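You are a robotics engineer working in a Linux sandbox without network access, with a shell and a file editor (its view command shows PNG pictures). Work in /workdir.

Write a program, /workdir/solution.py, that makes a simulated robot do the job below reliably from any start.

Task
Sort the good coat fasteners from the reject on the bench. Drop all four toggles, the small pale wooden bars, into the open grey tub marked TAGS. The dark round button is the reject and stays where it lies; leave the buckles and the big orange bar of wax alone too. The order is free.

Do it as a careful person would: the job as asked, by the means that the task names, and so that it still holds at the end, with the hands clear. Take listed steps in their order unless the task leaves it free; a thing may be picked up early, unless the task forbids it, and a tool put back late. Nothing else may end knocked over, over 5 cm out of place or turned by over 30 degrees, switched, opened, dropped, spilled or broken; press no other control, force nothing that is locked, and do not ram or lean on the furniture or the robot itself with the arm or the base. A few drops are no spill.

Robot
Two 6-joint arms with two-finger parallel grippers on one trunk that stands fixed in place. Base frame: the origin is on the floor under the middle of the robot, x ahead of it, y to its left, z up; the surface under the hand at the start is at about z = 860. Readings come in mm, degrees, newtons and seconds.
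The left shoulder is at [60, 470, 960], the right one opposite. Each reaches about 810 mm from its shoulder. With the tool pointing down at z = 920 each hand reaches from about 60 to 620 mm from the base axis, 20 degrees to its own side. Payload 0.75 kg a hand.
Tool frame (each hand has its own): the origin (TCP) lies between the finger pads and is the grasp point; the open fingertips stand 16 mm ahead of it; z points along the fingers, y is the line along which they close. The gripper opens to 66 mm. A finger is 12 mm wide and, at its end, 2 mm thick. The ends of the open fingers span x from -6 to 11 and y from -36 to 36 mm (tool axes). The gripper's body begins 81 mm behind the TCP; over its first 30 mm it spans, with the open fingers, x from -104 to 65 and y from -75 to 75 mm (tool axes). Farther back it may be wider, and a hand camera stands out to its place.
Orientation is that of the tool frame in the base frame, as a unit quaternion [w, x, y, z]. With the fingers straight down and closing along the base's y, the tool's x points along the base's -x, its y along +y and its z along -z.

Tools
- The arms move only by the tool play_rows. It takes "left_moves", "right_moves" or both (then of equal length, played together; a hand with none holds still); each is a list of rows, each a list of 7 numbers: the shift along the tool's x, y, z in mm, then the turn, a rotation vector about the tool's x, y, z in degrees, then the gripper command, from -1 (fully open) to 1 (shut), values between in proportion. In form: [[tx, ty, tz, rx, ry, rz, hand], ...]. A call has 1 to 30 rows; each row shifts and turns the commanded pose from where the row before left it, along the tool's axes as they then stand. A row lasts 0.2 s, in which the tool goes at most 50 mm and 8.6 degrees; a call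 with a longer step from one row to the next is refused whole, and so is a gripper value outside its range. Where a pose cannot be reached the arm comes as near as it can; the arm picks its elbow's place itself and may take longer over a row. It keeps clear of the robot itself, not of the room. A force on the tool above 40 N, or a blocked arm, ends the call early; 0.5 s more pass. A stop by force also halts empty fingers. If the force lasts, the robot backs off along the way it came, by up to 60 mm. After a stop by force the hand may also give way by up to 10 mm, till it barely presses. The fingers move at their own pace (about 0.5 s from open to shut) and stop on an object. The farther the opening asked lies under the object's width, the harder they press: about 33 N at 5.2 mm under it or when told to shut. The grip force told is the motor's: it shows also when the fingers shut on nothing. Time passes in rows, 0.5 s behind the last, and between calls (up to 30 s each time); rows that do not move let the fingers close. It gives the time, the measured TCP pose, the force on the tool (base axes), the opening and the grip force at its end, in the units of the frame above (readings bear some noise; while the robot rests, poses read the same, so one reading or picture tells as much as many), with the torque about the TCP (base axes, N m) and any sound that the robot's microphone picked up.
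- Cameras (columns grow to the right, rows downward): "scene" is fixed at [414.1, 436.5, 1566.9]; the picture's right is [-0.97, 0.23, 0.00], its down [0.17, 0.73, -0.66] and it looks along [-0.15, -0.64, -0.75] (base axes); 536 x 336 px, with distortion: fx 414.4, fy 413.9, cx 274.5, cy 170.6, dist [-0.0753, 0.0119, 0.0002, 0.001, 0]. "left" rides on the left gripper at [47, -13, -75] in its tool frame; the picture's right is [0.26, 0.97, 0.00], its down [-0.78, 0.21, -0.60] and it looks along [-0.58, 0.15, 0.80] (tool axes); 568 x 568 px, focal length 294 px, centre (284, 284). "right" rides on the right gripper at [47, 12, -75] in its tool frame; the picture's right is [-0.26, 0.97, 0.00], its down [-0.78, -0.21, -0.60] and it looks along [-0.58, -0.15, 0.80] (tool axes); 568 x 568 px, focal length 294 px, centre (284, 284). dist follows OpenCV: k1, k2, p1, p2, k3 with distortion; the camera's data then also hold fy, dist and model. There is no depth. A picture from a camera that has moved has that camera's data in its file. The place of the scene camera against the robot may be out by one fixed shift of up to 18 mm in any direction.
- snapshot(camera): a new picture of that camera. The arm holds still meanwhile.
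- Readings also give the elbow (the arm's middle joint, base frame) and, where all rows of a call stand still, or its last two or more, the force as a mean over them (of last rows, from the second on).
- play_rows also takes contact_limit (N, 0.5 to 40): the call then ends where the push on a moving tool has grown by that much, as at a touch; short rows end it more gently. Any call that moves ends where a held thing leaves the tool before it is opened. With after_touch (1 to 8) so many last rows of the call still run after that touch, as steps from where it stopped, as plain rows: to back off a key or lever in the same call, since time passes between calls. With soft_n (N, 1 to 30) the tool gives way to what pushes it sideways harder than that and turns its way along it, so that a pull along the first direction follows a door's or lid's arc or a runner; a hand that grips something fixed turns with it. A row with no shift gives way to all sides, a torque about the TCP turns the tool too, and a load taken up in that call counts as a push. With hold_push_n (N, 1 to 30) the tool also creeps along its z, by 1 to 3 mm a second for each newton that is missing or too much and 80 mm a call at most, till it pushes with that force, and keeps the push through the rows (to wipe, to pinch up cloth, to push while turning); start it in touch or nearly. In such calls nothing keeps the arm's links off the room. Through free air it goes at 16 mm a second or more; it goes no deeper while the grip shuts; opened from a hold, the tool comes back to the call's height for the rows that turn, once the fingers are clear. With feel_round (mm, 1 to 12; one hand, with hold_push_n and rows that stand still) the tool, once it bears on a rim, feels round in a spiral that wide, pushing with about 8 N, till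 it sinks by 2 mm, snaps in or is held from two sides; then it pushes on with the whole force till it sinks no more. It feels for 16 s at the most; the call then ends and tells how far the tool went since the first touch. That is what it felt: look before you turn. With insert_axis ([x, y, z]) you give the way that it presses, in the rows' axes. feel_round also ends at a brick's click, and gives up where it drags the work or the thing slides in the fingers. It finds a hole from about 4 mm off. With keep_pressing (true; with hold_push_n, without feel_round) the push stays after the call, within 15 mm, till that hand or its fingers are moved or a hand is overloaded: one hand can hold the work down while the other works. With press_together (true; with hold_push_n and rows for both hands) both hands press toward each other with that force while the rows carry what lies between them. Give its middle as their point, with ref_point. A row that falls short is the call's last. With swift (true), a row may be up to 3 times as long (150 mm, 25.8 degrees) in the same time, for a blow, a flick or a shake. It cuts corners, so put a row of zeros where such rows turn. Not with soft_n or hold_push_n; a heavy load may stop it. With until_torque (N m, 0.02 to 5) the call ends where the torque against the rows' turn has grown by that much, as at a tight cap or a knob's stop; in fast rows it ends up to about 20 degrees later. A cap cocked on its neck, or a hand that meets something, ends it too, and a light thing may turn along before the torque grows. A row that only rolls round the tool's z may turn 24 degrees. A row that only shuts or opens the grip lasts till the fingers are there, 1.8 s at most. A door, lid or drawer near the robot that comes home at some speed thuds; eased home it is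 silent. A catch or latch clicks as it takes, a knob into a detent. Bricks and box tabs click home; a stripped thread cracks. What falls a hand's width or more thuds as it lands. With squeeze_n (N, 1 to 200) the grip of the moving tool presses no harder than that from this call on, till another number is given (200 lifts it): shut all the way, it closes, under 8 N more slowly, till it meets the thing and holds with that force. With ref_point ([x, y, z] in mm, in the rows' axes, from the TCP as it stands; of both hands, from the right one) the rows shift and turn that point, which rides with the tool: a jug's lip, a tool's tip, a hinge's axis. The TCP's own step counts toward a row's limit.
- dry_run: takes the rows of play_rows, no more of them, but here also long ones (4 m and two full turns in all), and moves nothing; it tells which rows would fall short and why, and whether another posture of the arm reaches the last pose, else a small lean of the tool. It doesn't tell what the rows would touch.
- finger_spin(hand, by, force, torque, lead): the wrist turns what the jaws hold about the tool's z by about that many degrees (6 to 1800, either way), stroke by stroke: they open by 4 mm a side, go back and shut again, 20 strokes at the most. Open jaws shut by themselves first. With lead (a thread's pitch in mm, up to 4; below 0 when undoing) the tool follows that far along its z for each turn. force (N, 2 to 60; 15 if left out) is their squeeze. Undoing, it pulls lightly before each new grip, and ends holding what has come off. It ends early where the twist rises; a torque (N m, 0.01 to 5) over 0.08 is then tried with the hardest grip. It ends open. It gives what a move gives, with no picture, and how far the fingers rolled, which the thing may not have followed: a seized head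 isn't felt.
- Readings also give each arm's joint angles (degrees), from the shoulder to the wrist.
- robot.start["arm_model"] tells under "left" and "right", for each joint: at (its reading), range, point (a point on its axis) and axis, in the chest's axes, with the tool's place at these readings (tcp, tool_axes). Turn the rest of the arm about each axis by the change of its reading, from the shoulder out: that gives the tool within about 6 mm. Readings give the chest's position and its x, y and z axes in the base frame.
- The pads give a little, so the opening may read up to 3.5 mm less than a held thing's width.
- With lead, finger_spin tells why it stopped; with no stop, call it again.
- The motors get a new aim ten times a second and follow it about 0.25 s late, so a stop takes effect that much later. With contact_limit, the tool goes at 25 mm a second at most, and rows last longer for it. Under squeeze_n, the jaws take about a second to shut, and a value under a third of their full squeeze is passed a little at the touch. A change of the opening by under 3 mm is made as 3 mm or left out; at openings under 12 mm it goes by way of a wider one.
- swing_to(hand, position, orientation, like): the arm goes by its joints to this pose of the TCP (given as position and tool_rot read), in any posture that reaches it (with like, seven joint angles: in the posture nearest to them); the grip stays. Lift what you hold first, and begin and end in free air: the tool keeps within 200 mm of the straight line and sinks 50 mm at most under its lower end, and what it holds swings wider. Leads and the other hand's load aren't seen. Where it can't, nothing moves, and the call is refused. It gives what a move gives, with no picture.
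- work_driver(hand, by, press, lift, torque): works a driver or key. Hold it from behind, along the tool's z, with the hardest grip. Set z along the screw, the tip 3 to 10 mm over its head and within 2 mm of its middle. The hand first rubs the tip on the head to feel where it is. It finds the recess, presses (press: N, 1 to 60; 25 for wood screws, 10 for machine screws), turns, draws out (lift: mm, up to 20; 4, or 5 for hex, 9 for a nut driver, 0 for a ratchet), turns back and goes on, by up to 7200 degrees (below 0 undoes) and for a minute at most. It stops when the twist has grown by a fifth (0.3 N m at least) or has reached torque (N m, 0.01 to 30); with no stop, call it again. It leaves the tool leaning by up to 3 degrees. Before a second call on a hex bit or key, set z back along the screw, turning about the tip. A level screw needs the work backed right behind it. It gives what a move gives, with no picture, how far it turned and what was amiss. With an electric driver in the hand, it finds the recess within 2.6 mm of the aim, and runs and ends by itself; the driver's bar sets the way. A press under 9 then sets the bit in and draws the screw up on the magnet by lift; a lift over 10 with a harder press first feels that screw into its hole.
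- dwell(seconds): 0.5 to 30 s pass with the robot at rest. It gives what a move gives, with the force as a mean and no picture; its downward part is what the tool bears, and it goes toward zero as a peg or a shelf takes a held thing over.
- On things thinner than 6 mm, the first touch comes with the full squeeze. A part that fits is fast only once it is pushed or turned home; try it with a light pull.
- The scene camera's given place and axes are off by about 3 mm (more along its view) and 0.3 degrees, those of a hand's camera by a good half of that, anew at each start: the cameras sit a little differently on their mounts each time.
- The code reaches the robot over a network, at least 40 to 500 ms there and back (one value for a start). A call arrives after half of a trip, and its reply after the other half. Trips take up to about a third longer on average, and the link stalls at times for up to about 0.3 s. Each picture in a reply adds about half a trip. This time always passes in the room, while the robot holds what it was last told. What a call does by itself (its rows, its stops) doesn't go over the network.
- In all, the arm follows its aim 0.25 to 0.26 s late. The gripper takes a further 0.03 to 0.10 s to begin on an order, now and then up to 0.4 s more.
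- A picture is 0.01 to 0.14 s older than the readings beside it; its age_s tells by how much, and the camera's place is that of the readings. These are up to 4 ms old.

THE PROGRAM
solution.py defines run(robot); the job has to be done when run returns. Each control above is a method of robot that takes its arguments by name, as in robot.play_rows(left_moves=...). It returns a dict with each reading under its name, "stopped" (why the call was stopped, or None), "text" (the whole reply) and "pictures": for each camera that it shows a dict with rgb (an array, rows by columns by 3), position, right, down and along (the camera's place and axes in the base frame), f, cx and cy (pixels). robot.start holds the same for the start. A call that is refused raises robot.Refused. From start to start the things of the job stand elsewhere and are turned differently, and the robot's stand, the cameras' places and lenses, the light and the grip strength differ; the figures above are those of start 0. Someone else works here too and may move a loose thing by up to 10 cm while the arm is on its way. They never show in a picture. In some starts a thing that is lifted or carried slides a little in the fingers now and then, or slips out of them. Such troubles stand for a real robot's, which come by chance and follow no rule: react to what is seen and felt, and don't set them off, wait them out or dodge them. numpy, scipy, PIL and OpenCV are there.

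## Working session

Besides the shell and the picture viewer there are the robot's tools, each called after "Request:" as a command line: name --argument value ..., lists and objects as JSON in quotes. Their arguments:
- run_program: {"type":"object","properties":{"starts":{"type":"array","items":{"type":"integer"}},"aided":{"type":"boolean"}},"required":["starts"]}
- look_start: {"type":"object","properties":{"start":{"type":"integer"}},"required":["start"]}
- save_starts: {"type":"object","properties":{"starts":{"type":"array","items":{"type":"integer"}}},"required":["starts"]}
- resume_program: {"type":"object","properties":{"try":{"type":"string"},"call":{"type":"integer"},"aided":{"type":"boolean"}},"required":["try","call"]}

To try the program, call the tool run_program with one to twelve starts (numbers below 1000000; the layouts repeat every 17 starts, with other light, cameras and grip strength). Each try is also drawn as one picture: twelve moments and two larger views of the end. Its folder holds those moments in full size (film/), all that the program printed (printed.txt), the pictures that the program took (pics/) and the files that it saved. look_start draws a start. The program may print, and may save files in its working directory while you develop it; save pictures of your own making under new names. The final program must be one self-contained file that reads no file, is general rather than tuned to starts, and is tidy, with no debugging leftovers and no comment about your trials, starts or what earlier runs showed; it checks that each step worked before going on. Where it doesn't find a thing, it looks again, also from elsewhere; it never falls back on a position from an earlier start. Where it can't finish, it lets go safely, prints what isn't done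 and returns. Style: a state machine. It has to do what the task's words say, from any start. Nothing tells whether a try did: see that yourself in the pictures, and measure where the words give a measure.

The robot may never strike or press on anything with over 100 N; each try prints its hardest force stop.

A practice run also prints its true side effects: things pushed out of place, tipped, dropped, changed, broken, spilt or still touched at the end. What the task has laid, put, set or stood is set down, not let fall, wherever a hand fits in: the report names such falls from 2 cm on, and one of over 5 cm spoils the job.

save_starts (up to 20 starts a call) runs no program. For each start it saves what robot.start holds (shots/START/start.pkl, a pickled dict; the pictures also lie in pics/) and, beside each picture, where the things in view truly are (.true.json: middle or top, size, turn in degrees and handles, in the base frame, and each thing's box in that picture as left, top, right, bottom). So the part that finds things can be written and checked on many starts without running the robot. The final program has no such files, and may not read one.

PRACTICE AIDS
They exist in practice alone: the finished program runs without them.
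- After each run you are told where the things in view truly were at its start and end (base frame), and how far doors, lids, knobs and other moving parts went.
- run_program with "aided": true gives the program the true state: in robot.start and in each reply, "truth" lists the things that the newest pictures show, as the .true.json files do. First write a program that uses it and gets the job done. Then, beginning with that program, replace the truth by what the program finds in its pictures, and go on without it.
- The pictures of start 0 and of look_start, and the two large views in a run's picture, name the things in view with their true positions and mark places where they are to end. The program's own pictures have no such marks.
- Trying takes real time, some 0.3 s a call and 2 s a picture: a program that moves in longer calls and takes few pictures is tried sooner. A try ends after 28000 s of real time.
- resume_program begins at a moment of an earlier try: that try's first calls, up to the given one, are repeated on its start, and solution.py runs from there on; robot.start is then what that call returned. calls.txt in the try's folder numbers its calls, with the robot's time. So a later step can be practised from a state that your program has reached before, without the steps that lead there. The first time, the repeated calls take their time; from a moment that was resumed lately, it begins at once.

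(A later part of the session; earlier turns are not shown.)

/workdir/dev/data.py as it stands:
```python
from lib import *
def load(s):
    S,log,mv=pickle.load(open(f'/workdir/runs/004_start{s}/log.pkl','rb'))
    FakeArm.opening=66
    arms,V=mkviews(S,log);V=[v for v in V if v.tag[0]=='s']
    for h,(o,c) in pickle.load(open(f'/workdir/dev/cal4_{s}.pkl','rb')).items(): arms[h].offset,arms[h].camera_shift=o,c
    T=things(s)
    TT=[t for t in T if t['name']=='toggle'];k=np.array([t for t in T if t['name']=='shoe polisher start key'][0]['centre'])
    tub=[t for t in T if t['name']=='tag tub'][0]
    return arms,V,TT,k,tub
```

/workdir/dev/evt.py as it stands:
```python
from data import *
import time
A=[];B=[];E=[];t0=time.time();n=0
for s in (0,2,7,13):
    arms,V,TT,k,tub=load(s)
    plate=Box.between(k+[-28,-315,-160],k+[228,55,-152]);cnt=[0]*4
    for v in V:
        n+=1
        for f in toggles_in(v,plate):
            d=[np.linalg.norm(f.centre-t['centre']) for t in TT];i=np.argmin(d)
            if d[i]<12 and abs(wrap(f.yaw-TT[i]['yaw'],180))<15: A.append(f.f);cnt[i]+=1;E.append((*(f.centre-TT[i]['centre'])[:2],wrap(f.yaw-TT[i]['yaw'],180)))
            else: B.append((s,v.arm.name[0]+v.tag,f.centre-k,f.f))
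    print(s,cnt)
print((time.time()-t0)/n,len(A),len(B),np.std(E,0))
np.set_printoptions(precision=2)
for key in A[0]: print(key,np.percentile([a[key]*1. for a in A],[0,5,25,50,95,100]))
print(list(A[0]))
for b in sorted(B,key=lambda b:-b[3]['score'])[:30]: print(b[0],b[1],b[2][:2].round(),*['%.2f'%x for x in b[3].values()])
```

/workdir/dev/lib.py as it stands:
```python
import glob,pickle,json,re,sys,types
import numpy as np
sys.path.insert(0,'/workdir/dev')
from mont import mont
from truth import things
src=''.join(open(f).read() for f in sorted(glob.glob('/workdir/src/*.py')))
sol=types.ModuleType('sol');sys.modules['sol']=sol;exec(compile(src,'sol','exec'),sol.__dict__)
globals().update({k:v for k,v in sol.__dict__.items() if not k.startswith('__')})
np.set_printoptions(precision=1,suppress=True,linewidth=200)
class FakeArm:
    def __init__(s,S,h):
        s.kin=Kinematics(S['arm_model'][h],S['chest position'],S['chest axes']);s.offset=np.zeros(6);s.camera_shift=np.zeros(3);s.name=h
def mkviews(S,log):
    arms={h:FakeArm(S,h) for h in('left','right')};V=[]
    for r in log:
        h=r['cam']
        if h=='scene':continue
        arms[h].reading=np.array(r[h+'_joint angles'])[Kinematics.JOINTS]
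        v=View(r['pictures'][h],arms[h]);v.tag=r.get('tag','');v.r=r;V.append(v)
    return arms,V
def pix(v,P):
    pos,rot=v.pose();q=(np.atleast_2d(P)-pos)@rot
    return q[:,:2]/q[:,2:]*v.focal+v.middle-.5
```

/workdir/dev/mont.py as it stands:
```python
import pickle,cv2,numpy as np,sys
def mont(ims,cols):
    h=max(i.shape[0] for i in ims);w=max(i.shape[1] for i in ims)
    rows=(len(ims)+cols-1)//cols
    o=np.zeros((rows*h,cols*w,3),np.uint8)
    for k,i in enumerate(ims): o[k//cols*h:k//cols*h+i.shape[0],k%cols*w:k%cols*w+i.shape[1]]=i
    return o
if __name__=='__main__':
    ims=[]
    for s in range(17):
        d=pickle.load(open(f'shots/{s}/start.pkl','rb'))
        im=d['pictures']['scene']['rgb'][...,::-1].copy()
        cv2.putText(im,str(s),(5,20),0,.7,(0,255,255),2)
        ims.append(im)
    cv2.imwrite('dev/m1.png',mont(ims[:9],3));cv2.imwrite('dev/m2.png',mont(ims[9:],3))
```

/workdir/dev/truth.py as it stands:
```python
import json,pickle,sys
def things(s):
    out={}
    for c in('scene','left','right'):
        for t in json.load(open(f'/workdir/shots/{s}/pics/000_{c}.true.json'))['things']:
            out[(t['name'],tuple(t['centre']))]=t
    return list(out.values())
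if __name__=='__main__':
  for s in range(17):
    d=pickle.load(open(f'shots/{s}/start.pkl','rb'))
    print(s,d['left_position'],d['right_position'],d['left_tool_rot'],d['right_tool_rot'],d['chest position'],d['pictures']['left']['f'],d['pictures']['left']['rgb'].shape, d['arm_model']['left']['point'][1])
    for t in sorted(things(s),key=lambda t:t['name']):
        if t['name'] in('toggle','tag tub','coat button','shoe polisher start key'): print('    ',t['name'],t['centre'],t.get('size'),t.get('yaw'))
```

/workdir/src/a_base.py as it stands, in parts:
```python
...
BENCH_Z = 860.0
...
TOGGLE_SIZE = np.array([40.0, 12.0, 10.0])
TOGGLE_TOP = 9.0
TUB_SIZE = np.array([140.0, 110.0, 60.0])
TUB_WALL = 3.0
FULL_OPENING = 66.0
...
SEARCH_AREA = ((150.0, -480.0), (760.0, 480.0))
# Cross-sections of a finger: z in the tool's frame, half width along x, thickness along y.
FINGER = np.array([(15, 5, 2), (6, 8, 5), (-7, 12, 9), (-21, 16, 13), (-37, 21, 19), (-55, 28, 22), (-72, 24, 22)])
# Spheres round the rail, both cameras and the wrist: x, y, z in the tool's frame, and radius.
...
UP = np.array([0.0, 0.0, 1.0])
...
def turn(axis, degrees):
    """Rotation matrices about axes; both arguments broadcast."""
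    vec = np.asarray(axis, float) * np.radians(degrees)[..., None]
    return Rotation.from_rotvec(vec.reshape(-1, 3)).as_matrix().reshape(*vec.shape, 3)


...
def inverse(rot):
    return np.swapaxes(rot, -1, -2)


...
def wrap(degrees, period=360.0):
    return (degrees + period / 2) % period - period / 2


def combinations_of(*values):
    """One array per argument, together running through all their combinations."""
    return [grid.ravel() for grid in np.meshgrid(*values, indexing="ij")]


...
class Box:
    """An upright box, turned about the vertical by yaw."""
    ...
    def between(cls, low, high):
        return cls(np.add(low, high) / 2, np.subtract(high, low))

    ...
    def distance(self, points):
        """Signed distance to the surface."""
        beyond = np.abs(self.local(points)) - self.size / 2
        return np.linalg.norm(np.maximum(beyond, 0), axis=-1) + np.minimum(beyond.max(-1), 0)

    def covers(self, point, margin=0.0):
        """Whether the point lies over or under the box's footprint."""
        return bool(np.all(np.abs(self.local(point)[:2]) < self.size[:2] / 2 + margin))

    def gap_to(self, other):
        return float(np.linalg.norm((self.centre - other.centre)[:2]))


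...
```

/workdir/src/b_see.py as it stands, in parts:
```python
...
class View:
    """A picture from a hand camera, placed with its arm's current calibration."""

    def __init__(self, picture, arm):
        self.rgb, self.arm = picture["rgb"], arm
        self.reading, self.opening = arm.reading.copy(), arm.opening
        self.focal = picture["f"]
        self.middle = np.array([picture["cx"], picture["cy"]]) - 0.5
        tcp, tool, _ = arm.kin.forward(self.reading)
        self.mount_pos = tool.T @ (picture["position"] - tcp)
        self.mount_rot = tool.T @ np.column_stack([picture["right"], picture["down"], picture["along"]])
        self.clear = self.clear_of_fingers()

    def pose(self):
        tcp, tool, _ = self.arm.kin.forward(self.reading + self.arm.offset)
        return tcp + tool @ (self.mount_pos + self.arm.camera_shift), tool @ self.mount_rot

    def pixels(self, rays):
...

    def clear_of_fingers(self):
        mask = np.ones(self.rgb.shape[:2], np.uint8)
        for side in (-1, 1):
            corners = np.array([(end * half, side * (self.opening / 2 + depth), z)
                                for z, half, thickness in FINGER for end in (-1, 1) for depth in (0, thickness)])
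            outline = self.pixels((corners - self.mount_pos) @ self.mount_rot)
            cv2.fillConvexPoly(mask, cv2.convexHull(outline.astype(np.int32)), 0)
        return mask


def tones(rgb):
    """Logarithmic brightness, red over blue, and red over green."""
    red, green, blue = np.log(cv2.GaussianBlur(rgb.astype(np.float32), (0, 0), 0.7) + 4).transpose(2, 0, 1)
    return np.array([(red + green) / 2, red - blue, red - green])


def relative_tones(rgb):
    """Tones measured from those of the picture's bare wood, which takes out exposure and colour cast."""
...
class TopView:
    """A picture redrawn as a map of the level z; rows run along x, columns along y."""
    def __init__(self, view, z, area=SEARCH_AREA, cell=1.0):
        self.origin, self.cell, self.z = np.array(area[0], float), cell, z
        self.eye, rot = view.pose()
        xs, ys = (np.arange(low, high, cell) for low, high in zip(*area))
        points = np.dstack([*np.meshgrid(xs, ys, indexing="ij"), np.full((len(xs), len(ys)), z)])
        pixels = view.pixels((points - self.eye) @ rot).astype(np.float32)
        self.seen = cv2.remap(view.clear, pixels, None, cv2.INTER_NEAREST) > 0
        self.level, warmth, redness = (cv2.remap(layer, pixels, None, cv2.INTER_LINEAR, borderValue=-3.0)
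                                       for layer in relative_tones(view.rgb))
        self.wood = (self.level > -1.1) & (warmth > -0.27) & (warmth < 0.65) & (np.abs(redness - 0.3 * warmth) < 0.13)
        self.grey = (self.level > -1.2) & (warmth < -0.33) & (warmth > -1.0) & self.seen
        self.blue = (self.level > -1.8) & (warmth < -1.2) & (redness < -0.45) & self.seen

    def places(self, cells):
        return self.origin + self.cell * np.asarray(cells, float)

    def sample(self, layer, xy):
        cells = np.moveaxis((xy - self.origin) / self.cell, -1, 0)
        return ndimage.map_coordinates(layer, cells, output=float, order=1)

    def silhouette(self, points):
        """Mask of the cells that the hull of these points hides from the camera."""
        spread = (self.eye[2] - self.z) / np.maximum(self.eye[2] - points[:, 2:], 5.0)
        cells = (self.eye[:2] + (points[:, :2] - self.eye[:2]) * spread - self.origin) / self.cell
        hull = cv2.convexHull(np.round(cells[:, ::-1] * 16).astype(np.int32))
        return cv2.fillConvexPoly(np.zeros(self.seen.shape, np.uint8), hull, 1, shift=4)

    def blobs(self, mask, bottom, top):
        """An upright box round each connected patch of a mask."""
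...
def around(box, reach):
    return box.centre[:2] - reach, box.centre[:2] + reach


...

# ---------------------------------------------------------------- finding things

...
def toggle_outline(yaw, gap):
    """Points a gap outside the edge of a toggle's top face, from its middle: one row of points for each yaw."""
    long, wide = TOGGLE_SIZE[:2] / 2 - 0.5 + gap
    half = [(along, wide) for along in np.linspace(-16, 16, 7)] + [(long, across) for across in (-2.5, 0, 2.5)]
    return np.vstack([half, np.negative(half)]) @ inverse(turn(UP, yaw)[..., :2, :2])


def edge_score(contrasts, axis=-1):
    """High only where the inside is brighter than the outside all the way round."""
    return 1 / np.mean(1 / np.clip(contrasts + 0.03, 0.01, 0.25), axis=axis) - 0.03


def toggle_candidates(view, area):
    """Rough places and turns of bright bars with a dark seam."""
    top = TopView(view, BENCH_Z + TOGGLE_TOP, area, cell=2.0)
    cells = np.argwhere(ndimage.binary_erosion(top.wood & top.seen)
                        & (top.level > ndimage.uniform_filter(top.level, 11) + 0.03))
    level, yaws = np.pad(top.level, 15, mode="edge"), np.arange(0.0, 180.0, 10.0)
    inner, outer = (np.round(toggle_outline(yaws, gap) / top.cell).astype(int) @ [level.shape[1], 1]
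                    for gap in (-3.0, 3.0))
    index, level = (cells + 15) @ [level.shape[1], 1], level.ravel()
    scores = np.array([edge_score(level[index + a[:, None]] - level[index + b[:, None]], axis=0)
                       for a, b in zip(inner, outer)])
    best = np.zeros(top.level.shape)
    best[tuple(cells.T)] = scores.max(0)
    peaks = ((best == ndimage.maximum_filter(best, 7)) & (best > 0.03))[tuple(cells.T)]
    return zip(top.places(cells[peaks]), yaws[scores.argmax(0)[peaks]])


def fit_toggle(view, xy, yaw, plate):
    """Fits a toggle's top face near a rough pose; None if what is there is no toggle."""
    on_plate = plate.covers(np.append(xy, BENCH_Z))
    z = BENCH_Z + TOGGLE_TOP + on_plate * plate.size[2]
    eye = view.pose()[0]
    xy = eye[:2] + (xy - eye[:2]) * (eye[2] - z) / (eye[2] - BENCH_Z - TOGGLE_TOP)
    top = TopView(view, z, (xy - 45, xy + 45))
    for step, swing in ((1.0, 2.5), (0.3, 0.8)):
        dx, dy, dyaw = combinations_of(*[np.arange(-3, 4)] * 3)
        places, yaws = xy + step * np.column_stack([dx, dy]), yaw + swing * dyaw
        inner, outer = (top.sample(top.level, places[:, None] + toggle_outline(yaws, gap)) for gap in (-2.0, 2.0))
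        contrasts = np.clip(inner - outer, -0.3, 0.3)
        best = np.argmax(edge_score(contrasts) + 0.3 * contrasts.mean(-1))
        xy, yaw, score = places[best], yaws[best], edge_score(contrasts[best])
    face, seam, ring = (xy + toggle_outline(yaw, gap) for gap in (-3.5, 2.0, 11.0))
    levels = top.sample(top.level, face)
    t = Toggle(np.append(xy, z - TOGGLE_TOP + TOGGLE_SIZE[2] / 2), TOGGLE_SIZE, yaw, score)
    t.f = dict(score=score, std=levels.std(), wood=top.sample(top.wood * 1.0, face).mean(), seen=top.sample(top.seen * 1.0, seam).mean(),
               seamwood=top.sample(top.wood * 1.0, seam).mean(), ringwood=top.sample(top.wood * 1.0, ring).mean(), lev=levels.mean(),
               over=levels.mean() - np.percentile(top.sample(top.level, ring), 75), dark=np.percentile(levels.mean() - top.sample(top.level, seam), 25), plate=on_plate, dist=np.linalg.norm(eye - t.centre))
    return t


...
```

```bash
cd /workdir; python - <<'E'
s=open('src/b_see.py').read()
s=s.replace("plate=on_plate, dist","""open=np.percentile(np.min([top.sample(top.level, xy + toggle_outline(yaw, gap)) for gap in range(2, 16)], axis=0), 75)-levels.mean(), plate=on_plate, dist""")
s=s.replace("""& (top.level > ndimage.uniform_filter(top.level, 11) + 0.03))""","""& (top.level > -0.6)
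                        & (top.level > ndimage.uniform_filter(top.level, 11) + 0.03))""").replace("(best > 0.03)","(best > 0.07)")
s=s.replace("    return t\n","    return t if score>.1 and levels.std()<.08 and t.f['dist']<540 and t.f['seen']>.85 and t.f['wood']>.9 else None\n")
open('src/b_see.py','w').write(s)
s=open('dev/evt.py').read()
s=s.replace("for b in sorted(B,key=lambda b:-b[3]['score'])[:30]","print('buckle open',np.percentile([b[3]['open'] for b in B if b[2][1]>390 and b[2][0]<-130],[0,50,90,100]))\nB=[b for b in B if b[3]['open']>-.5];print(len(B))\nfor b in sorted(B,key=lambda b:-b[3]['score'])[:25]")
open('dev/evt.py','w').write(s)
E
python dev/evt.py
```

```text
0 [9, 6, 7, 11]
2 [9, 8, 9, 9]
7 [10, 4, 6, 3]
13 [10, 9, 9, 6]
0.09579632348484463 125 76 [2.9 3.9 1.7]
score [0.11 0.16 0.2  0.21 0.22 0.22]
std [0.01 0.02 0.03 0.04 0.07 0.08]
wood [1. 1. 1. 1. 1. 1.]
seen [0.86 1.   1.   1.   1.   1.  ]
seamwood [0.71 0.76 0.96 1.   1.   1.  ]
ringwood [0.55 0.65 1.   1.   1.   1.  ]
lev [-0.05  0.02  0.06  0.09  0.15  0.18]
over [-0.02  0.01  0.05  0.08  0.17  0.23]
dark [0.08 0.11 0.2  0.25 0.33 0.38]
open [-0.62 -0.36 -0.3  -0.26 -0.12 -0.08]
plate [0. 0. 0. 0. 0. 0.]
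dist [323.81 333.39 346.66 363.   452.38 529.19]
['score', 'std', 'wood', 'seen', 'seamwood', 'ringwood', 'lev', 'over', 'dark', 'open', 'plate', 'dist']
buckle open [-1.43 -0.46 -0.21 -0.12]
46
0 ls3 [-173.  531.] 0.22 0.04 1.00 1.00 1.00 0.73 -0.18 0.02 0.30 -0.38 0.00 418.12
2 ls1 [-174.  436.] 0.22 0.04 1.00 1.00 1.00 1.00 -0.18 0.06 0.32 -0.49 0.00 349.27
13 ls5 [-174.  427.] 0.21 0.06 1.00 1.00 1.00 0.85 -0.14 0.06 0.29 -0.49 0.00 338.38
13 ls1 [-175.  429.] 0.21 0.05 1.00 1.00 1.00 1.00 -0.16 -0.02 0.31 -0.49 0.00 343.73
0 ls8 [-172.  532.] 0.21 0.04 1.00 1.00 1.00 0.80 -0.17 -0.04 0.21 -0.27 0.00 408.41
0 ls8 [-192.  532.] 0.21 0.04 1.00 0.98 1.00 0.80 -0.09 0.11 0.21 -0.35 0.00 405.84
0 ls0 [-194.  436.] 0.21 0.06 1.00 1.00 1.00 0.85 -0.15 0.03 0.33 -0.44 0.00 358.73
0 ls3 [-193.  531.] 0.20 0.05 1.00 1.00 0.98 0.73 -0.12 0.08 0.28 -0.44 0.00 414.59
7 ls8 [-172.  418.] 0.20 0.04 1.00 1.00 1.00 0.85 -0.13 0.01 0.32 -0.46 0.00 378.88
2 ls2 [-175.  434.] 0.20 0.05 1.00 1.00 1.00 0.99 -0.15 0.07 0.31 -0.45 0.00 359.62
0 ls8 [-172.  424.] 0.20 0.06 1.00 1.00 1.00 0.87 -0.20 0.00 0.17 -0.32 0.00 363.93
0 ls0 [-174.  432.] 0.20 0.07 1.00 1.00 1.00 0.95 -0.23 0.01 0.21 -0.36 0.00 364.52
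0 ls3 [-173.  423.] 0.20 0.07 1.00 1.00 1.00 0.84 -0.18 0.03 0.28 -0.40 0.00 364.65
0 ls7 [-172.  534.] 0.20 0.05 1.00 1.00 1.00 0.85 -0.17 -0.00 0.31 -0.41 0.00 425.22
13 ls4 [-174.  421.] 0.20 0.08 1.00 1.00 0.97 0.81 -0.13 0.06 0.26 -0.49 0.00 363.82
0 ls7 [-192.  534.] 0.19 0.05 1.00 1.00 1.00 0.85 -0.11 0.11 0.26 -0.48 0.00 421.61
2 ls0 [-178.  435.] 0.19 0.05 1.00 1.00 1.00 0.85 -0.21 -0.00 0.19 -0.25 0.00 378.76
0 ls0 [-174.  541.] 0.19 0.05 1.00 1.00 1.00 1.00 -0.18 0.04 0.33 -0.42 0.00 350.94
2 ls7 [-177.  538.] 0.19 0.07 1.00 1.00 1.00 0.85 -0.17 -0.01 0.18 -0.26 0.00 460.19
0 ls7 [-173.  426.] 0.19 0.06 1.00 1.00 1.00 0.85 -0.16 0.07 0.26 -0.41 0.00 401.43
13 ls7 [-195.  533.] 0.19 0.05 1.00 1.00 1.00 0.85 -0.12 0.06 0.21 -0.35 0.00 435.34
13 ls1 [-172.  533.] 0.19 0.06 1.00 1.00 1.00 0.86 -0.17 -0.01 0.27 -0.45 0.00 346.37
2 ls3 [-177.  535.] 0.19 0.04 1.00 1.00 1.00 0.85 -0.15 0.01 0.20 -0.20 0.00 462.35
13 ls2 [-174.  428.] 0.18 0.06 1.00 1.00 1.00 1.00 -0.14 0.02 0.30 -0.47 0.00 341.29
13 ls3 [-174.  530.] 0.18 0.05 1.00 1.00 1.00 0.77 -0.13 0.03 0.23 -0.25 0.00 433.50
```

```bash
cd /workdir; cat > dev/p2.py <<'E'
from data import *
ims=[]
for s in (0,2,7,13):
    arms,V,TT,k,tub=load(s)
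    L=[];W=[]
    for v in V:
        top=TopView(v,864,cell=2.)
        d=np.linalg.norm(top.places(np.moveaxis(np.indices(top.seen.shape),0,-1))-top.eye[:2],axis=-1)
        ok=top.seen&(d<420)
        L.append(np.where(ok,top.level,np.nan));W.append(np.where(ok,top.wood,np.nan))
    import warnings;warnings.simplefilter('ignore')
    m=np.nanpercentile(np.array(L),50,axis=0);
    ims.append(cv2.cvtColor(np.nan_to_num(np.clip(m*150+200,20,255)).astype(np.uint8),cv2.COLOR_GRAY2BGR))
    ims.append(cv2.cvtColor(np.nan_to_num(np.nanmean(W,0)*225+30).astype(np.uint8),cv2.COLOR_GRAY2BGR))
    v=V[12];top=TopView(v,864,cell=2.)
    o=np.zeros(top.seen.shape+(3,),np.uint8);o[top.seen]=40;o[top.wood&top.seen]=(60,160,220);o[top.grey]=(200,200,200);o[top.blue]=(255,0,0);ims.append(o)
    v=V[3];top=TopView(v,864,cell=2.)
    o=np.zeros(top.seen.shape+(3,),np.uint8);o[top.seen]=40;o[top.wood&top.seen]=(60,160,220);o[top.grey]=(200,200,200);o[top.blue]=(255,0,0);ims.append(o)
cv2.imwrite('dev/m1.png',mont(ims,4))
E
python dev/p2.py
```

```text
(no output)
```

View /workdir/dev/m1.png

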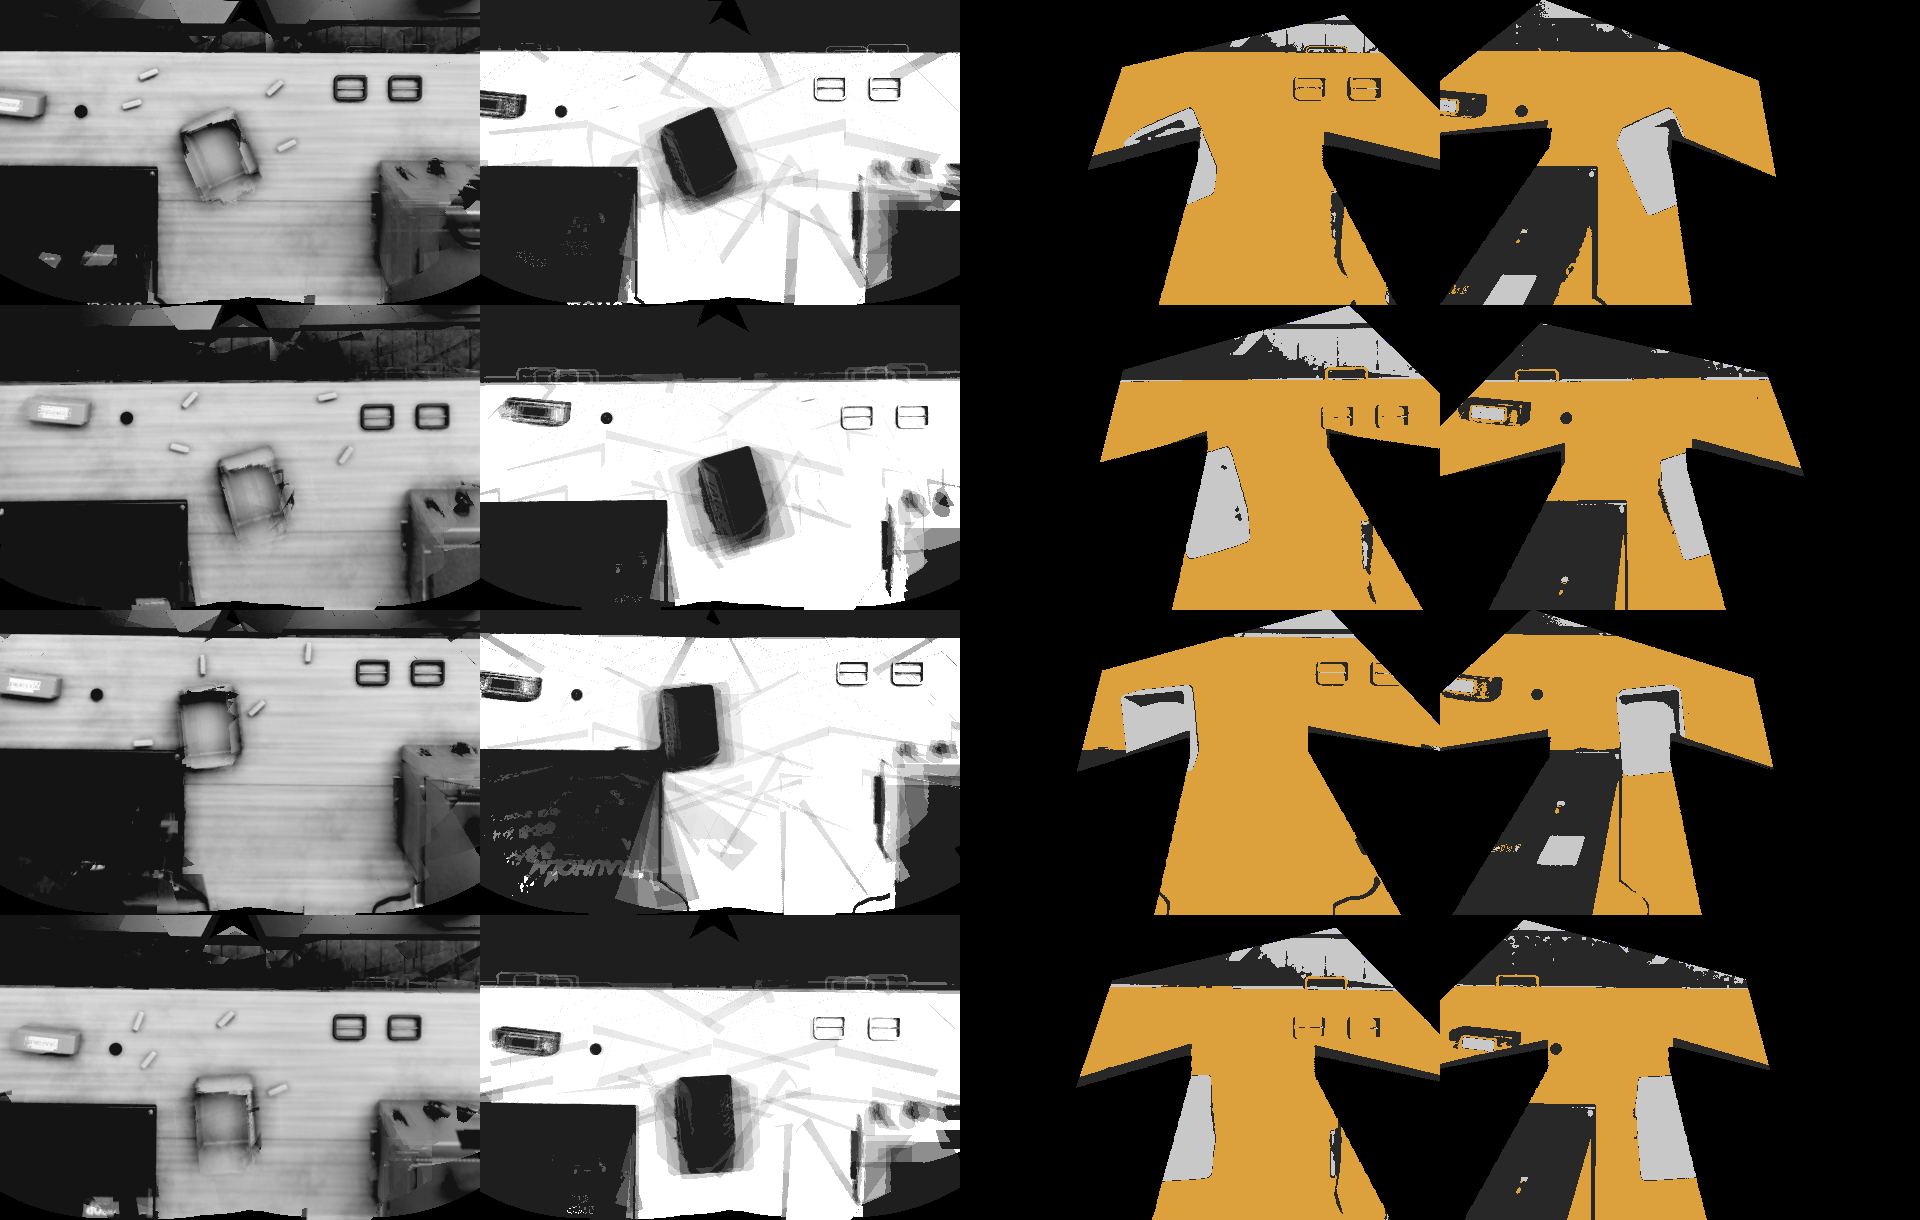

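```bash
cd /workdir; cat > dev/p3.py <<'E'
from data import *
arms,V,TT,k,tub=load(2)
Vs=[V[3],V[12]]
L=pickle.load(open('runs/003_start0/log.pkl','rb'))
S,log=L[0],L[1]
FakeArm.opening=66
a,V3=mkviews(S,log)
print([(v.arm.name[0],v.tag,v.r[v.arm.name+'_grip_width']) for v in V3])
for v in V3:
    v.opening=v.r[v.arm.name+'_grip_width'];v.clear=v.clear_of_fingers()
Vs+=[v for v in V3 if v.tag in('h930n','down','shut','lift')][:4]
ims=[]
for v in Vs:
    im=(255*(v.rgb[...,::-1]/255)**.6).astype(np.uint8).copy()
    cv2.drawContours(im,cv2.findContours(1-v.clear,cv2.RETR_LIST,cv2.CHAIN_APPROX_SIMPLE)[0],-1,(0,0,255),1);ims.append(im)
cv2.imwrite('dev/m1.png',mont(ims,3))
print(S['arm_model']['left']['range'])
E
python dev/p3.py
```

```text
[('r', 's0', 0.0), ('r', 's1', 0.0), ('r', 's2', 0.0), ('r', 's3', 0.0), ('r', 's4', 0.0), ('r', 's5', 0.0), ('r', 's6', 0.0), ('r', 's7', 0.0), ('r', 's8', 0.0), ('r', 's9', 0.0), ('r', 'h1000', 65.8), ('r', 'h930', 65.8), ('r', 'h930n', 39.7), ('r', 'h905n', 39.7), ('r', 'down', 39.7), ('r', 'shut', 10.9), ('r', 'lift', 10.9), ('l', 's0', 0.0), ('l', 's1', 0.0), ('l', 's2', 0.0), ('l', 's3', 0.0), ('l', 's4', 0.0), ('l', 's5', 0.0), ('l', 's6', 0.0), ('l', 's7', 0.0), ('l', 's8', 0.0), ('l', 's9', 0.0), ('l', 'h1000', 65.4), ('l', 'h930', 65.4), ('l', 'h930n', 39.5), ('l', 'h905n', 39.5), ('l', 'down', 39.4), ('l', 'shut', 10.9), ('l', 'lift', 10.9)]
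[[-175.0, 175.0], [-104.0, 70.0], [0.0, 0.0], [2.0, 178.0], [-175.0, 175.0], [-105.0, 126.0], [-175.0, 175.0]]
```

View /workdir/dev/m1.png

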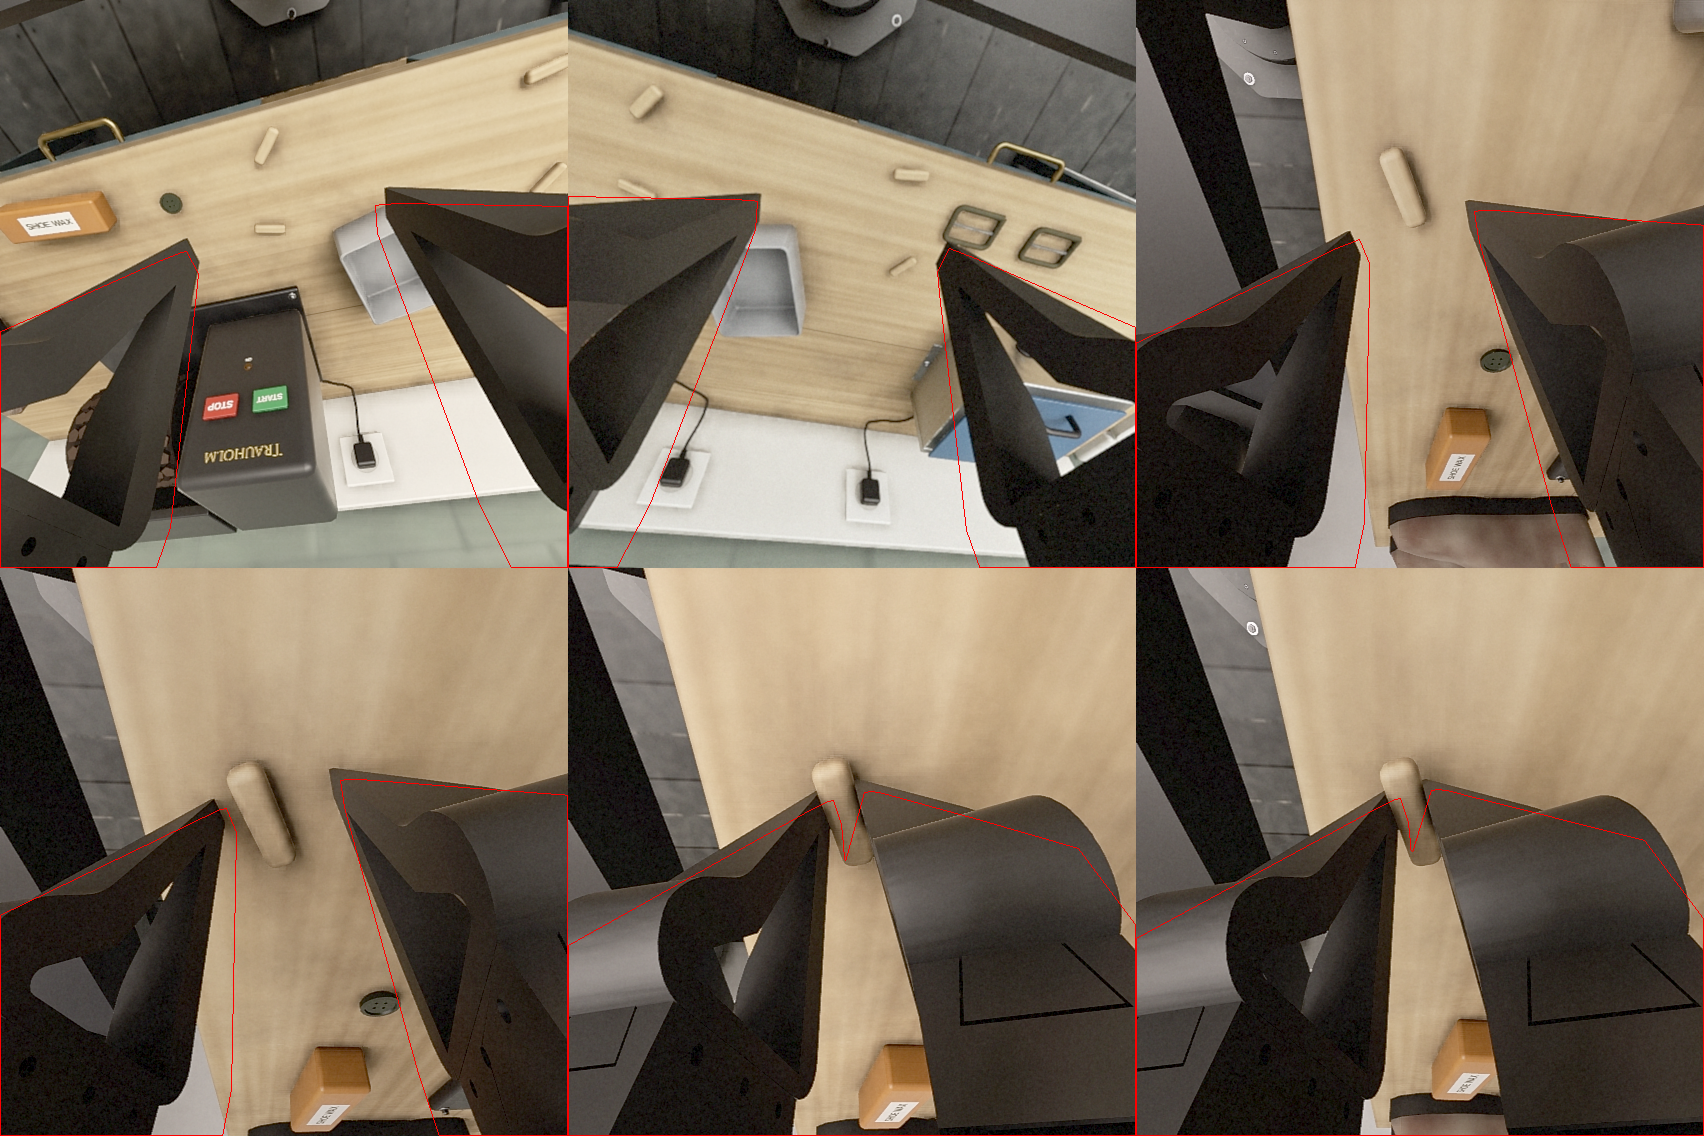

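```bash
cd /workdir; python - <<'E'
s=open('src/b_see.py').read()
i=s.index('# ---------------------------------------------------------------- finding things')
s=s[:i]
s=s.replace('''    def __init__(self, picture, arm):
        self.rgb, self.arm = picture["rgb"], arm
''','''    def __init__(self, picture, arm, other_arm):
        self.rgb, self.tones, self.arm = picture["rgb"], relative_tones(picture["rgb"]), arm
''')
s=s.replace('''        self.reading, self.opening = arm.reading.copy(), arm.opening
''','''        self.reading = arm.reading.copy()
''')
s=s.replace('''        self.clear = self.clear_of_fingers()
''','''        self.clear = np.ones(self.rgb.shape[:2], np.uint8)
        self.mask_fingers(arm.opening)
        self.mask_spheres(*other_arm.spheres(other_arm.joints, other_arm.opening))
''')
a=s.index('    def clear_of_fingers');b=s.index('def tones')
s=s[:a]+'''    def mask_fingers(self, opening):
        for side in (-1, 1):
            corners = np.array([(x, side * (opening / 2 + depth), z + 1) for z, half, thickness in FINGER
                                for x in (-half - 3, half - 2) for depth in (0, thickness)])
            outline = self.pixels((corners - self.mount_pos) @ self.mount_rot)
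            cv2.fillConvexPoly(self.clear, cv2.convexHull(outline.astype(np.int32)), 0)

    def mask_spheres(self, centres, radii):
        eye, rot = self.pose()
        for ray, radius in zip((centres - eye) @ rot, radii):
            if ray[2] > 0.4 * np.linalg.norm(ray):
                size = self.focal * radius * np.linalg.norm(ray) / ray[2] ** 2
                cv2.circle(self.clear, self.pixels(ray).astype(int), int(size), 0, -1)


'''+s[b:]
s=s.replace("for layer in relative_tones(view.rgb))","for layer in view.tones)")
s=s.replace('''        self.wood = (self.level > -1.1) & (warmth > -0.27) & (warmth < 0.65) & (np.abs(redness - 0.3 * warmth) < 0.13)
        self.grey = (self.level > -1.2) & (warmth < -0.33) & (warmth > -1.0) & self.seen
        self.blue = (self.level > -1.8) & (warmth < -1.2) & (redness < -0.45) & self.seen
''','''        lit = self.seen & (self.level > -1.2)
        self.wood = lit & (warmth > -0.27) & (warmth < 0.65) & (np.abs(redness - 0.3 * warmth) < 0.13)
        self.grey = lit & (warmth < -0.33) & (warmth > -1.0)
        self.blue = self.seen & (self.level > -1.8) & (warmth < -1.2) & (redness < -0.45)
''')
s=s.replace('''        points = np.dstack([*np.meshgrid(xs, ys, indexing="ij"), np.full((len(xs), len(ys)), z)])
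        pixels = view.pixels((points - self.eye) @ rot).astype(np.float32)
''','''        self.points = np.dstack([*np.meshgrid(xs, ys, indexing="ij"), np.full((len(xs), len(ys)), z)])
        pixels = view.pixels((self.points - self.eye) @ rot).astype(np.float32)
''')
open('src/b_see.py','w').write(s.rstrip()+'\n')
s=open('src/a_base.py').read()
s=s.replace("(15, 5, 2), (6, 8, 5)","(15, 6, 2), (6, 8, 5)")
open('src/a_base.py','w').write(s)
E
cat > src/c_find.py <<'E'


# ---------------------------------------------------------------- finding toggles

@dataclass(eq=False)
class Toggle(Box):
    score: float = 0.0


def toggle_outline(yaw, gap):
    """Points a gap outside the edge of a toggle's top face, from its middle: one row of points for each yaw."""
    long, wide = TOGGLE_SIZE[:2] / 2 - 0.5 + gap
    half = [(along, wide) for along in np.linspace(-16, 16, 7)] + [(long, across) for across in (-2.5, 0, 2.5)]
    return np.vstack([half, np.negative(half)]) @ inverse(turn(UP, yaw)[..., :2, :2])


def edge_score(contrasts, axis=-1):
    """High only where the inside is brighter than the outside all the way round."""
    return 1 / np.mean(1 / np.clip(contrasts + 0.03, 0.01, 0.25), axis=axis) - 0.03


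def toggle_candidates(view, area):
    """Rough places and turns of bright bars with a dark seam."""
    top = TopView(view, BENCH_Z + TOGGLE_TOP, area, cell=2.0)
    bright = top.level > np.maximum(ndimage.uniform_filter(top.level, 11) + 0.03, -0.7)
    cells = np.argwhere(bright & ndimage.binary_erosion(top.wood))
    level, yaws = np.pad(top.level, 15, mode="edge"), np.arange(0.0, 180.0, 10.0)
    strides = [level.shape[1], 1]
    inner, outer = (np.round(toggle_outline(yaws, gap) / top.cell).astype(int) @ strides for gap in (-3.0, 3.0))
    index, level = (cells + 15) @ strides, level.ravel()
    scores = np.array([edge_score(level[index + a[:, None]] - level[index + b[:, None]], axis=0)
                       for a, b in zip(inner, outer)])
    best = np.zeros(top.level.shape)
    best[tuple(cells.T)] = scores.max(0)
    peaks = ((best == ndimage.maximum_filter(best, 7)) & (best > 0.06))[tuple(cells.T)]
    return zip(top.places(cells[peaks]), yaws[scores.argmax(0)[peaks]])


def fit_toggle(view, xy, yaw, ground):
    """Fits a toggle's top face near a rough pose, on the ground's level; None if what is there is no toggle."""
    eye, z = view.pose()[0], ground + TOGGLE_TOP
    xy = eye[:2] + (xy - eye[:2]) * (eye[2] - z) / (eye[2] - BENCH_Z - TOGGLE_TOP)
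    top = TopView(view, z, (xy - 60, xy + 60))
    for step, swing in ((1.0, 2.5), (0.3, 0.8)):
        dx, dy, dyaw = combinations_of(*[np.arange(-3, 4)] * 3)
        places, yaws = xy + step * np.column_stack([dx, dy]), yaw + swing * dyaw
        inner, outer = (top.sample(top.level, places[:, None] + toggle_outline(yaws, gap)) for gap in (-2.0, 2.0))
        contrasts = np.clip(inner - outer, -0.3, 0.3)
        best = np.argmax(edge_score(contrasts) + 0.3 * contrasts.mean(-1))
        xy, yaw, score = places[best], yaws[best], edge_score(contrasts[best])
    face, seam, ring = (xy + toggle_outline(yaw, gap) for gap in (-3.5, 2.0, 22.0))
    levels = top.sample(top.level, face)
    plain = levels.std() < 0.08 and top.sample(top.wood, face).mean() > 0.9
    pale = levels.mean() > max(np.percentile(top.sample(top.level, ring), 70) - 0.05, -0.5)
    in_sight = top.sample(top.seen, seam).mean() > 0.8 and np.linalg.norm(eye - [*xy, z]) < 540
    if score > 0.1 and plain and pale and in_sight:
        return Toggle(np.append(xy, ground + TOGGLE_SIZE[2] / 2), TOGGLE_SIZE, yaw, score)
    return None


def toggles_in(view, scene, area=SEARCH_AREA):
    """The toggles that one picture shows outside the tub, the clearest first."""
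    fits = [fit_toggle(view, xy, yaw, scene.ground(xy)) for xy, yaw in toggle_candidates(view, area)]
    found = []
    for fit in sorted(filter(None, fits), key=lambda toggle: -toggle.score):
        if scene.has_room_for(fit) and all(fit.gap_to(other) > 9 for other in found):
            found.append(fit)
    return found


def find_toggles(views, scene):
    """Toggles that at least two pictures agree on, the best attested first."""
    sightings = [toggle for view in views for toggle in toggles_in(view, scene)]
    found = []
    while sightings:
        groups = [[b for b in sightings if a.gap_to(b) < 11 and abs(wrap(a.yaw - b.yaw, 180)) < 20] for a in sightings]
        group = max(groups, key=lambda members: sum(member.score for member in members))
        best = max(group, key=lambda member: member.score)
        toggle = Toggle(np.median([member.centre for member in group], axis=0), TOGGLE_SIZE, best.yaw, best.score)
        sightings = [other for other in sightings if other not in group and toggle.distance(other.centre) > 6]
        if len(group) > 1:
            found.append(toggle)
    return found


# ---------------------------------------------------------------- finding the tub and the surroundings

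def tub_at(x, y, yaw):
    return Box(np.array([x, y, BENCH_Z + TUB_SIZE[2] / 2]), TUB_SIZE, yaw)


class TubFinder:
    """Looks for the pose in which the tub's silhouettes cover much grey and little wood."""
    STEPS = np.vstack([np.eye(3), -np.eye(3)])

    def __init__(self, views, bench_front):
        self.views, self.area = views, ((bench_front, -400.0), (bench_front + 480.0, 400.0))
        self.tops = [TopView(view, BENCH_Z, self.area, cell=2.0) for view in views]
        self.evidence = [top.grey.astype(np.float32) - top.wood for top in self.tops]

    def score(self, pose):
        """Grey less wood under the silhouettes, in footprints of the tub."""
        corners = tub_at(*pose).corners()
        total = sum(np.vdot(top.silhouette(corners), evidence) for top, evidence in zip(self.tops, self.evidence))
        return total * self.tops[0].cell ** 2 / np.prod(TUB_SIZE[:2])

    def climb(self, pose, steps):
        best = self.score(pose)
        for step in steps:
            while True:
                score, nearby = max(((self.score(p), p) for p in pose + step * self.STEPS), key=lambda pair: pair[0])
                if score <= best:
                    break
                best, pose = score, nearby
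        return best, pose

    def search(self):
        """The best pose and its score."""
        rims = [TopView(view, BENCH_Z + 40, self.area, cell=4.0) for view in self.views]
        greyness = ndimage.uniform_filter(np.sum([rim.grey.astype(float) - rim.wood for rim in rims], axis=0), 25)
        seed = rims[0].places(np.unravel_index(np.argmax(greyness), greyness.shape))
        starts = [self.climb(np.append(seed, yaw), (12.0, 6.0)) for yaw in (0, 45, 90, 135)]
        score, pose = self.climb(max(starts, key=lambda pair: pair[0])[1], (3.0, 1.5, 0.7))
        return tub_at(*pose), score


def tub_contents(view, tub):
    """Boxes round the patches of wood on the tub's floor, and how many toggles they make."""
    top = TopView(view, BENCH_Z + TUB_WALL + TOGGLE_TOP, around(tub, 100))
    inside = Box(tub.centre, tub.size - [10, 10, 0], tub.yaw).corners()
    rim, floor = inside[inside[:, 2] > tub.centre[2]], inside[inside[:, 2] < tub.centre[2]]
    wood = top.silhouette(rim) & top.silhouette(floor) & top.wood
    wood = cv2.morphologyEx(wood, cv2.MORPH_OPEN, np.ones((5, 5)))
    labels, count = ndimage.label(wood)
    areas = np.bincount(labels.ravel(), minlength=count + 1)[1:] / np.prod(TOGGLE_SIZE[:2])
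    return top.blobs(wood, BENCH_Z, BENCH_Z + 15), int(np.sum(np.maximum(np.round(areas / 1.15), areas > 0.3)))


class BenchMap:
    """The bench as most pictures show it."""

    def __init__(self, views):
        tops = [TopView(view, BENCH_Z + 6, cell=2.0) for view in views]
        near = np.array([top.seen & (np.linalg.norm(top.points - top.eye, axis=-1) < 550) for top in tops])
        self.grid, self.known = tops[0], near.sum(0) > 1
        self.level = np.ma.median(np.ma.array([top.level for top in tops], mask=~near), axis=0).filled(0.0)
        self.wood = np.sum(near & [top.wood for top in tops], axis=0) > 0.4 * near.sum(0)

    def front(self):
        """The x at which the bench begins."""
        share = self.wood.sum(1) / np.maximum(self.known.sum(1), 1)
        return self.grid.places((np.argmax(share > 0.6), 0))[0]

    def plate_corner(self):
        """The near left corner of the polisher's black foot plate, or None."""
        kernel = np.zeros((121, 121), np.float32)
        kernel[61:64, :60], kernel[57:60, :60] = 1, -1
        kernel[61:, 57:60], kernel[61:, 62:65] = 1, -1
        dark = (self.level < -1.0).astype(np.float32)
        match = cv2.filter2D(dark, -1, kernel) / np.maximum(kernel, 0).sum()
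        cell = np.unravel_index(np.argmax(match), match.shape)
        return np.append(self.grid.places(cell), BENCH_Z) if match[cell] > 0.55 else None

    def clutter(self, front, known_boxes):
        """Boxes round what else lies on the bench: the button, the buckles and the taller bar of wax."""
        odd = self.known & (~self.wood | (self.level < ndimage.percentile_filter(self.level, 80, size=15) - 0.45))
        odd &= (self.grid.points[..., 0] > front + 8) & (self.grid.points[..., 0] < front + 330)
        for box in known_boxes:
            odd &= box.distance(self.grid.points) > (32 if box.size[2] > 20 else 6)
        odd = cv2.morphologyEx(odd.astype(np.uint8), cv2.MORPH_CLOSE, np.ones((3, 3)))
        low, tall = (self.grid.blobs(odd, BENCH_Z, BENCH_Z + height) for height in (12, 35))
        return [b if max(a.size[:2]) > 90 else a for a, b in zip(low, tall) if min(a.size[:2]) > 19]


def find_cleaner(views):
    """A box round the ultrasonic cleaner and its dials, from its blue lid; None if no picture shows it."""
    tops = [TopView(view, BENCH_Z + CLEANER_HEIGHT, ((350.0, 100.0), (800.0, 800.0)), cell=4.0) for view in views]
    lid = ndimage.binary_opening(np.sum([top.blue for top in tops], axis=0) > 1, iterations=2)
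    if lid.sum() < 150:
        return None
    x, y = tops[0].points[lid].min(0)[:2]
    return Box.between((x - 45, y - 20, BENCH_Z), (x + 220, y + 280, BENCH_Z + CLEANER_HEIGHT + 35))
E
sed -i 's/^TUB_WALL = 3.0/TUB_WALL = 3.0\nCLEANER_HEIGHT = 117.0/' src/a_base.py
python - <<'E'
s=open('/workdir/dev/lib.py').read()
s=s.replace("s.name=h\n","s.name=h\n    joints=None\n    def spheres(s,*a):return np.zeros((0,3)),np.zeros(0)\n").replace("v=View(r['pictures'][h],arms[h])","arms[h].opening=r[h+'_grip_width'];v=View(r['pictures'][h],arms[h],arms[h])")
open('/workdir/dev/lib.py','w').write(s)
E
cat > dev/evm.py <<'E'
from data import *
import time
for s in (0,2,7,13):
    arms,V,TT,k,tub=load(s);t=time.time()
    M=BenchMap(V);f=M.front();c=M.plate_corner();cl=find_cleaner(V);t1=time.time()
    T,sc=TubFinder(V,f).search();t2=time.time()
    print(s,'front',f-k[0],'corner',c-k,'cleaner',cl and (cl.corners()[0]-k),'tub',T.centre-tub['centre'],round(wrap(T.yaw-tub['yaw'],180),1),round(sc,1),round(t1-t,1),round(t2-t1,1))
    plate=Box.between(c+[0,-370,0],c+[256,0,8]);body=Box.between(c+[30,-355,0],c+[240,-15,230])
    C=M.clutter(f,[plate,body,T,cl]);print('   ',[(b.centre[:2].round().tolist(),b.size.round().tolist()) for b in C])
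    class Sc:
        def ground(s,xy):return 860+8*plate.covers(np.append(xy,0))
        def has_room_for(s,t):return t.centre[0]>f and not T.covers(t.centre) and not body.covers(t.centre) and not cl.covers(t.centre)
    F=find_toggles(V,Sc())
    print('   ',[min(((x.centre-t['centre'])[:2].round().tolist() for t in TT),key=np.linalg.norm) for x in F],round(time.time()-t2,1))
    for i in range(len(V)):
        T1,sc=TubFinder(V[i:i+1],f).search();print('(%d %d %.1f)'%(np.linalg.norm(T1.centre-tub['centre']),abs(wrap(T1.yaw-tub['yaw'],180)),sc),end='')
    print()
E
python dev/evm.py
```

```text
0 front -252.0 corner [ -26.   46. -160.] cleaner [ -63.  482. -160.] tub [ 6. -4.  0.] -0.5 15.3 0.7 0.3
    [([372.0, -318.0], [25.0, 25.0, 12.0]), ([362.0, -435.0], [97.0, 58.0, 35.0]), ([327.0, 328.0], [68.0, 54.0, 12.0]), ([327.0, 219.0], [66.0, 54.0, 12.0])]
    [[2.0, -1.0], [2.0, -3.0], [2.0, -3.0], [4.0, 1.0]] 2.2
(17 5 0.2)(14 3 0.6)(8 0 0.9)(7 1 1.0)(5 1 1.1)(5 2 1.1)(9 1 0.8)(9 0 1.2)(3 2 1.2)(421 23 0.2)(423 22 0.2)(8 1 1.0)(10 1 0.4)(1 0 1.4)(6 1 1.0)(4 1 1.6)(7 0 1.4)(28 89 0.7)
2 front -256.0 corner [ -22.   54. -160.] cleaner None tub [9.7 5.  0. ] -0.2 14.4 0.3 0.3Traceback (most recent call last):
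  File "/workdir/dev/evm.py", line 9, in <module>
    C=M.clutter(f,[plate,body,T,cl]);print('   ',[(b.centre[:2].round().tolist(),b.size.round().tolist()) for b in C])
  File "sol", line 477, in clutter
AttributeError: 'NoneType' object has no attribute 'distance'
```

```bash
cd /workdir; cat > dev/p4.py <<'E'
from data import *
np.set_printoptions(precision=2)
for s in (0,2,7,13):
    arms,V,TT,k,tub=load(s)
    P=k+[[30,520,-43],[30,700,-43],[110,520,-43],[110,700,-43]]
    for v in V[9:]:
        u=pix(v,P).round().astype(int);ok=(u>0).all(1)&(u<567).all(1);u=u[ok];u=u[v.clear[u[:,1],u[:,0]]>0]
        if len(u):print(s,v.tag,v.tones[:,u[:,1],u[:,0]].T.round(2).tolist()[0].__repr__()[:70],len(u))
E
python dev/p4.py | sed 's/\(\.[0-9][0-9]\)[0-9]*/\1/g'
```

```text
0 s0 [-1.00, -1.20, -0.57] 4
0 s1 [-0.94, -1.19, -0.56] 2
0 s2 [-0.89, -1.22, -0.58] 1
0 s5 [-0.79, -1.12, -0.51] 2
0 s6 [-0.93, -1.25, -0.61] 1
0 s7 [-0.83, -1.14, -0.55] 2
0 s8 [-0.73, -1.09, -0.5] 4
2 s0 [-0.93, -1.22, -0.58] 4
2 s1 [-0.88, -1.13, -0.54] 2
2 s2 [-0.82, -1.20, -0.61] 1
2 s7 [-0.76, -1.15, -0.55] 2
2 s8 [-0.69, -1.09, -0.5] 4
7 s0 [-0.95, -1.20, -0.57] 2
7 s1 [-0.75, -1.14, -0.54] 2
7 s7 [-0.85, -1.21, -0.58] 1
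7 s8 [-0.64, -1.05, -0.47] 4
13 s0 [-0.93, -1.19, -0.57] 4
13 s1 [-0.97, -1.17, -0.56] 2
13 s2 [-0.87, -1.17, -0.56] 1
13 s3 [-0.72, -1.12, -0.52] 1
13 s7 [-0.85, -1.15, -0.56] 2
13 s8 [-0.74, -1.11, -0.50] 4
```

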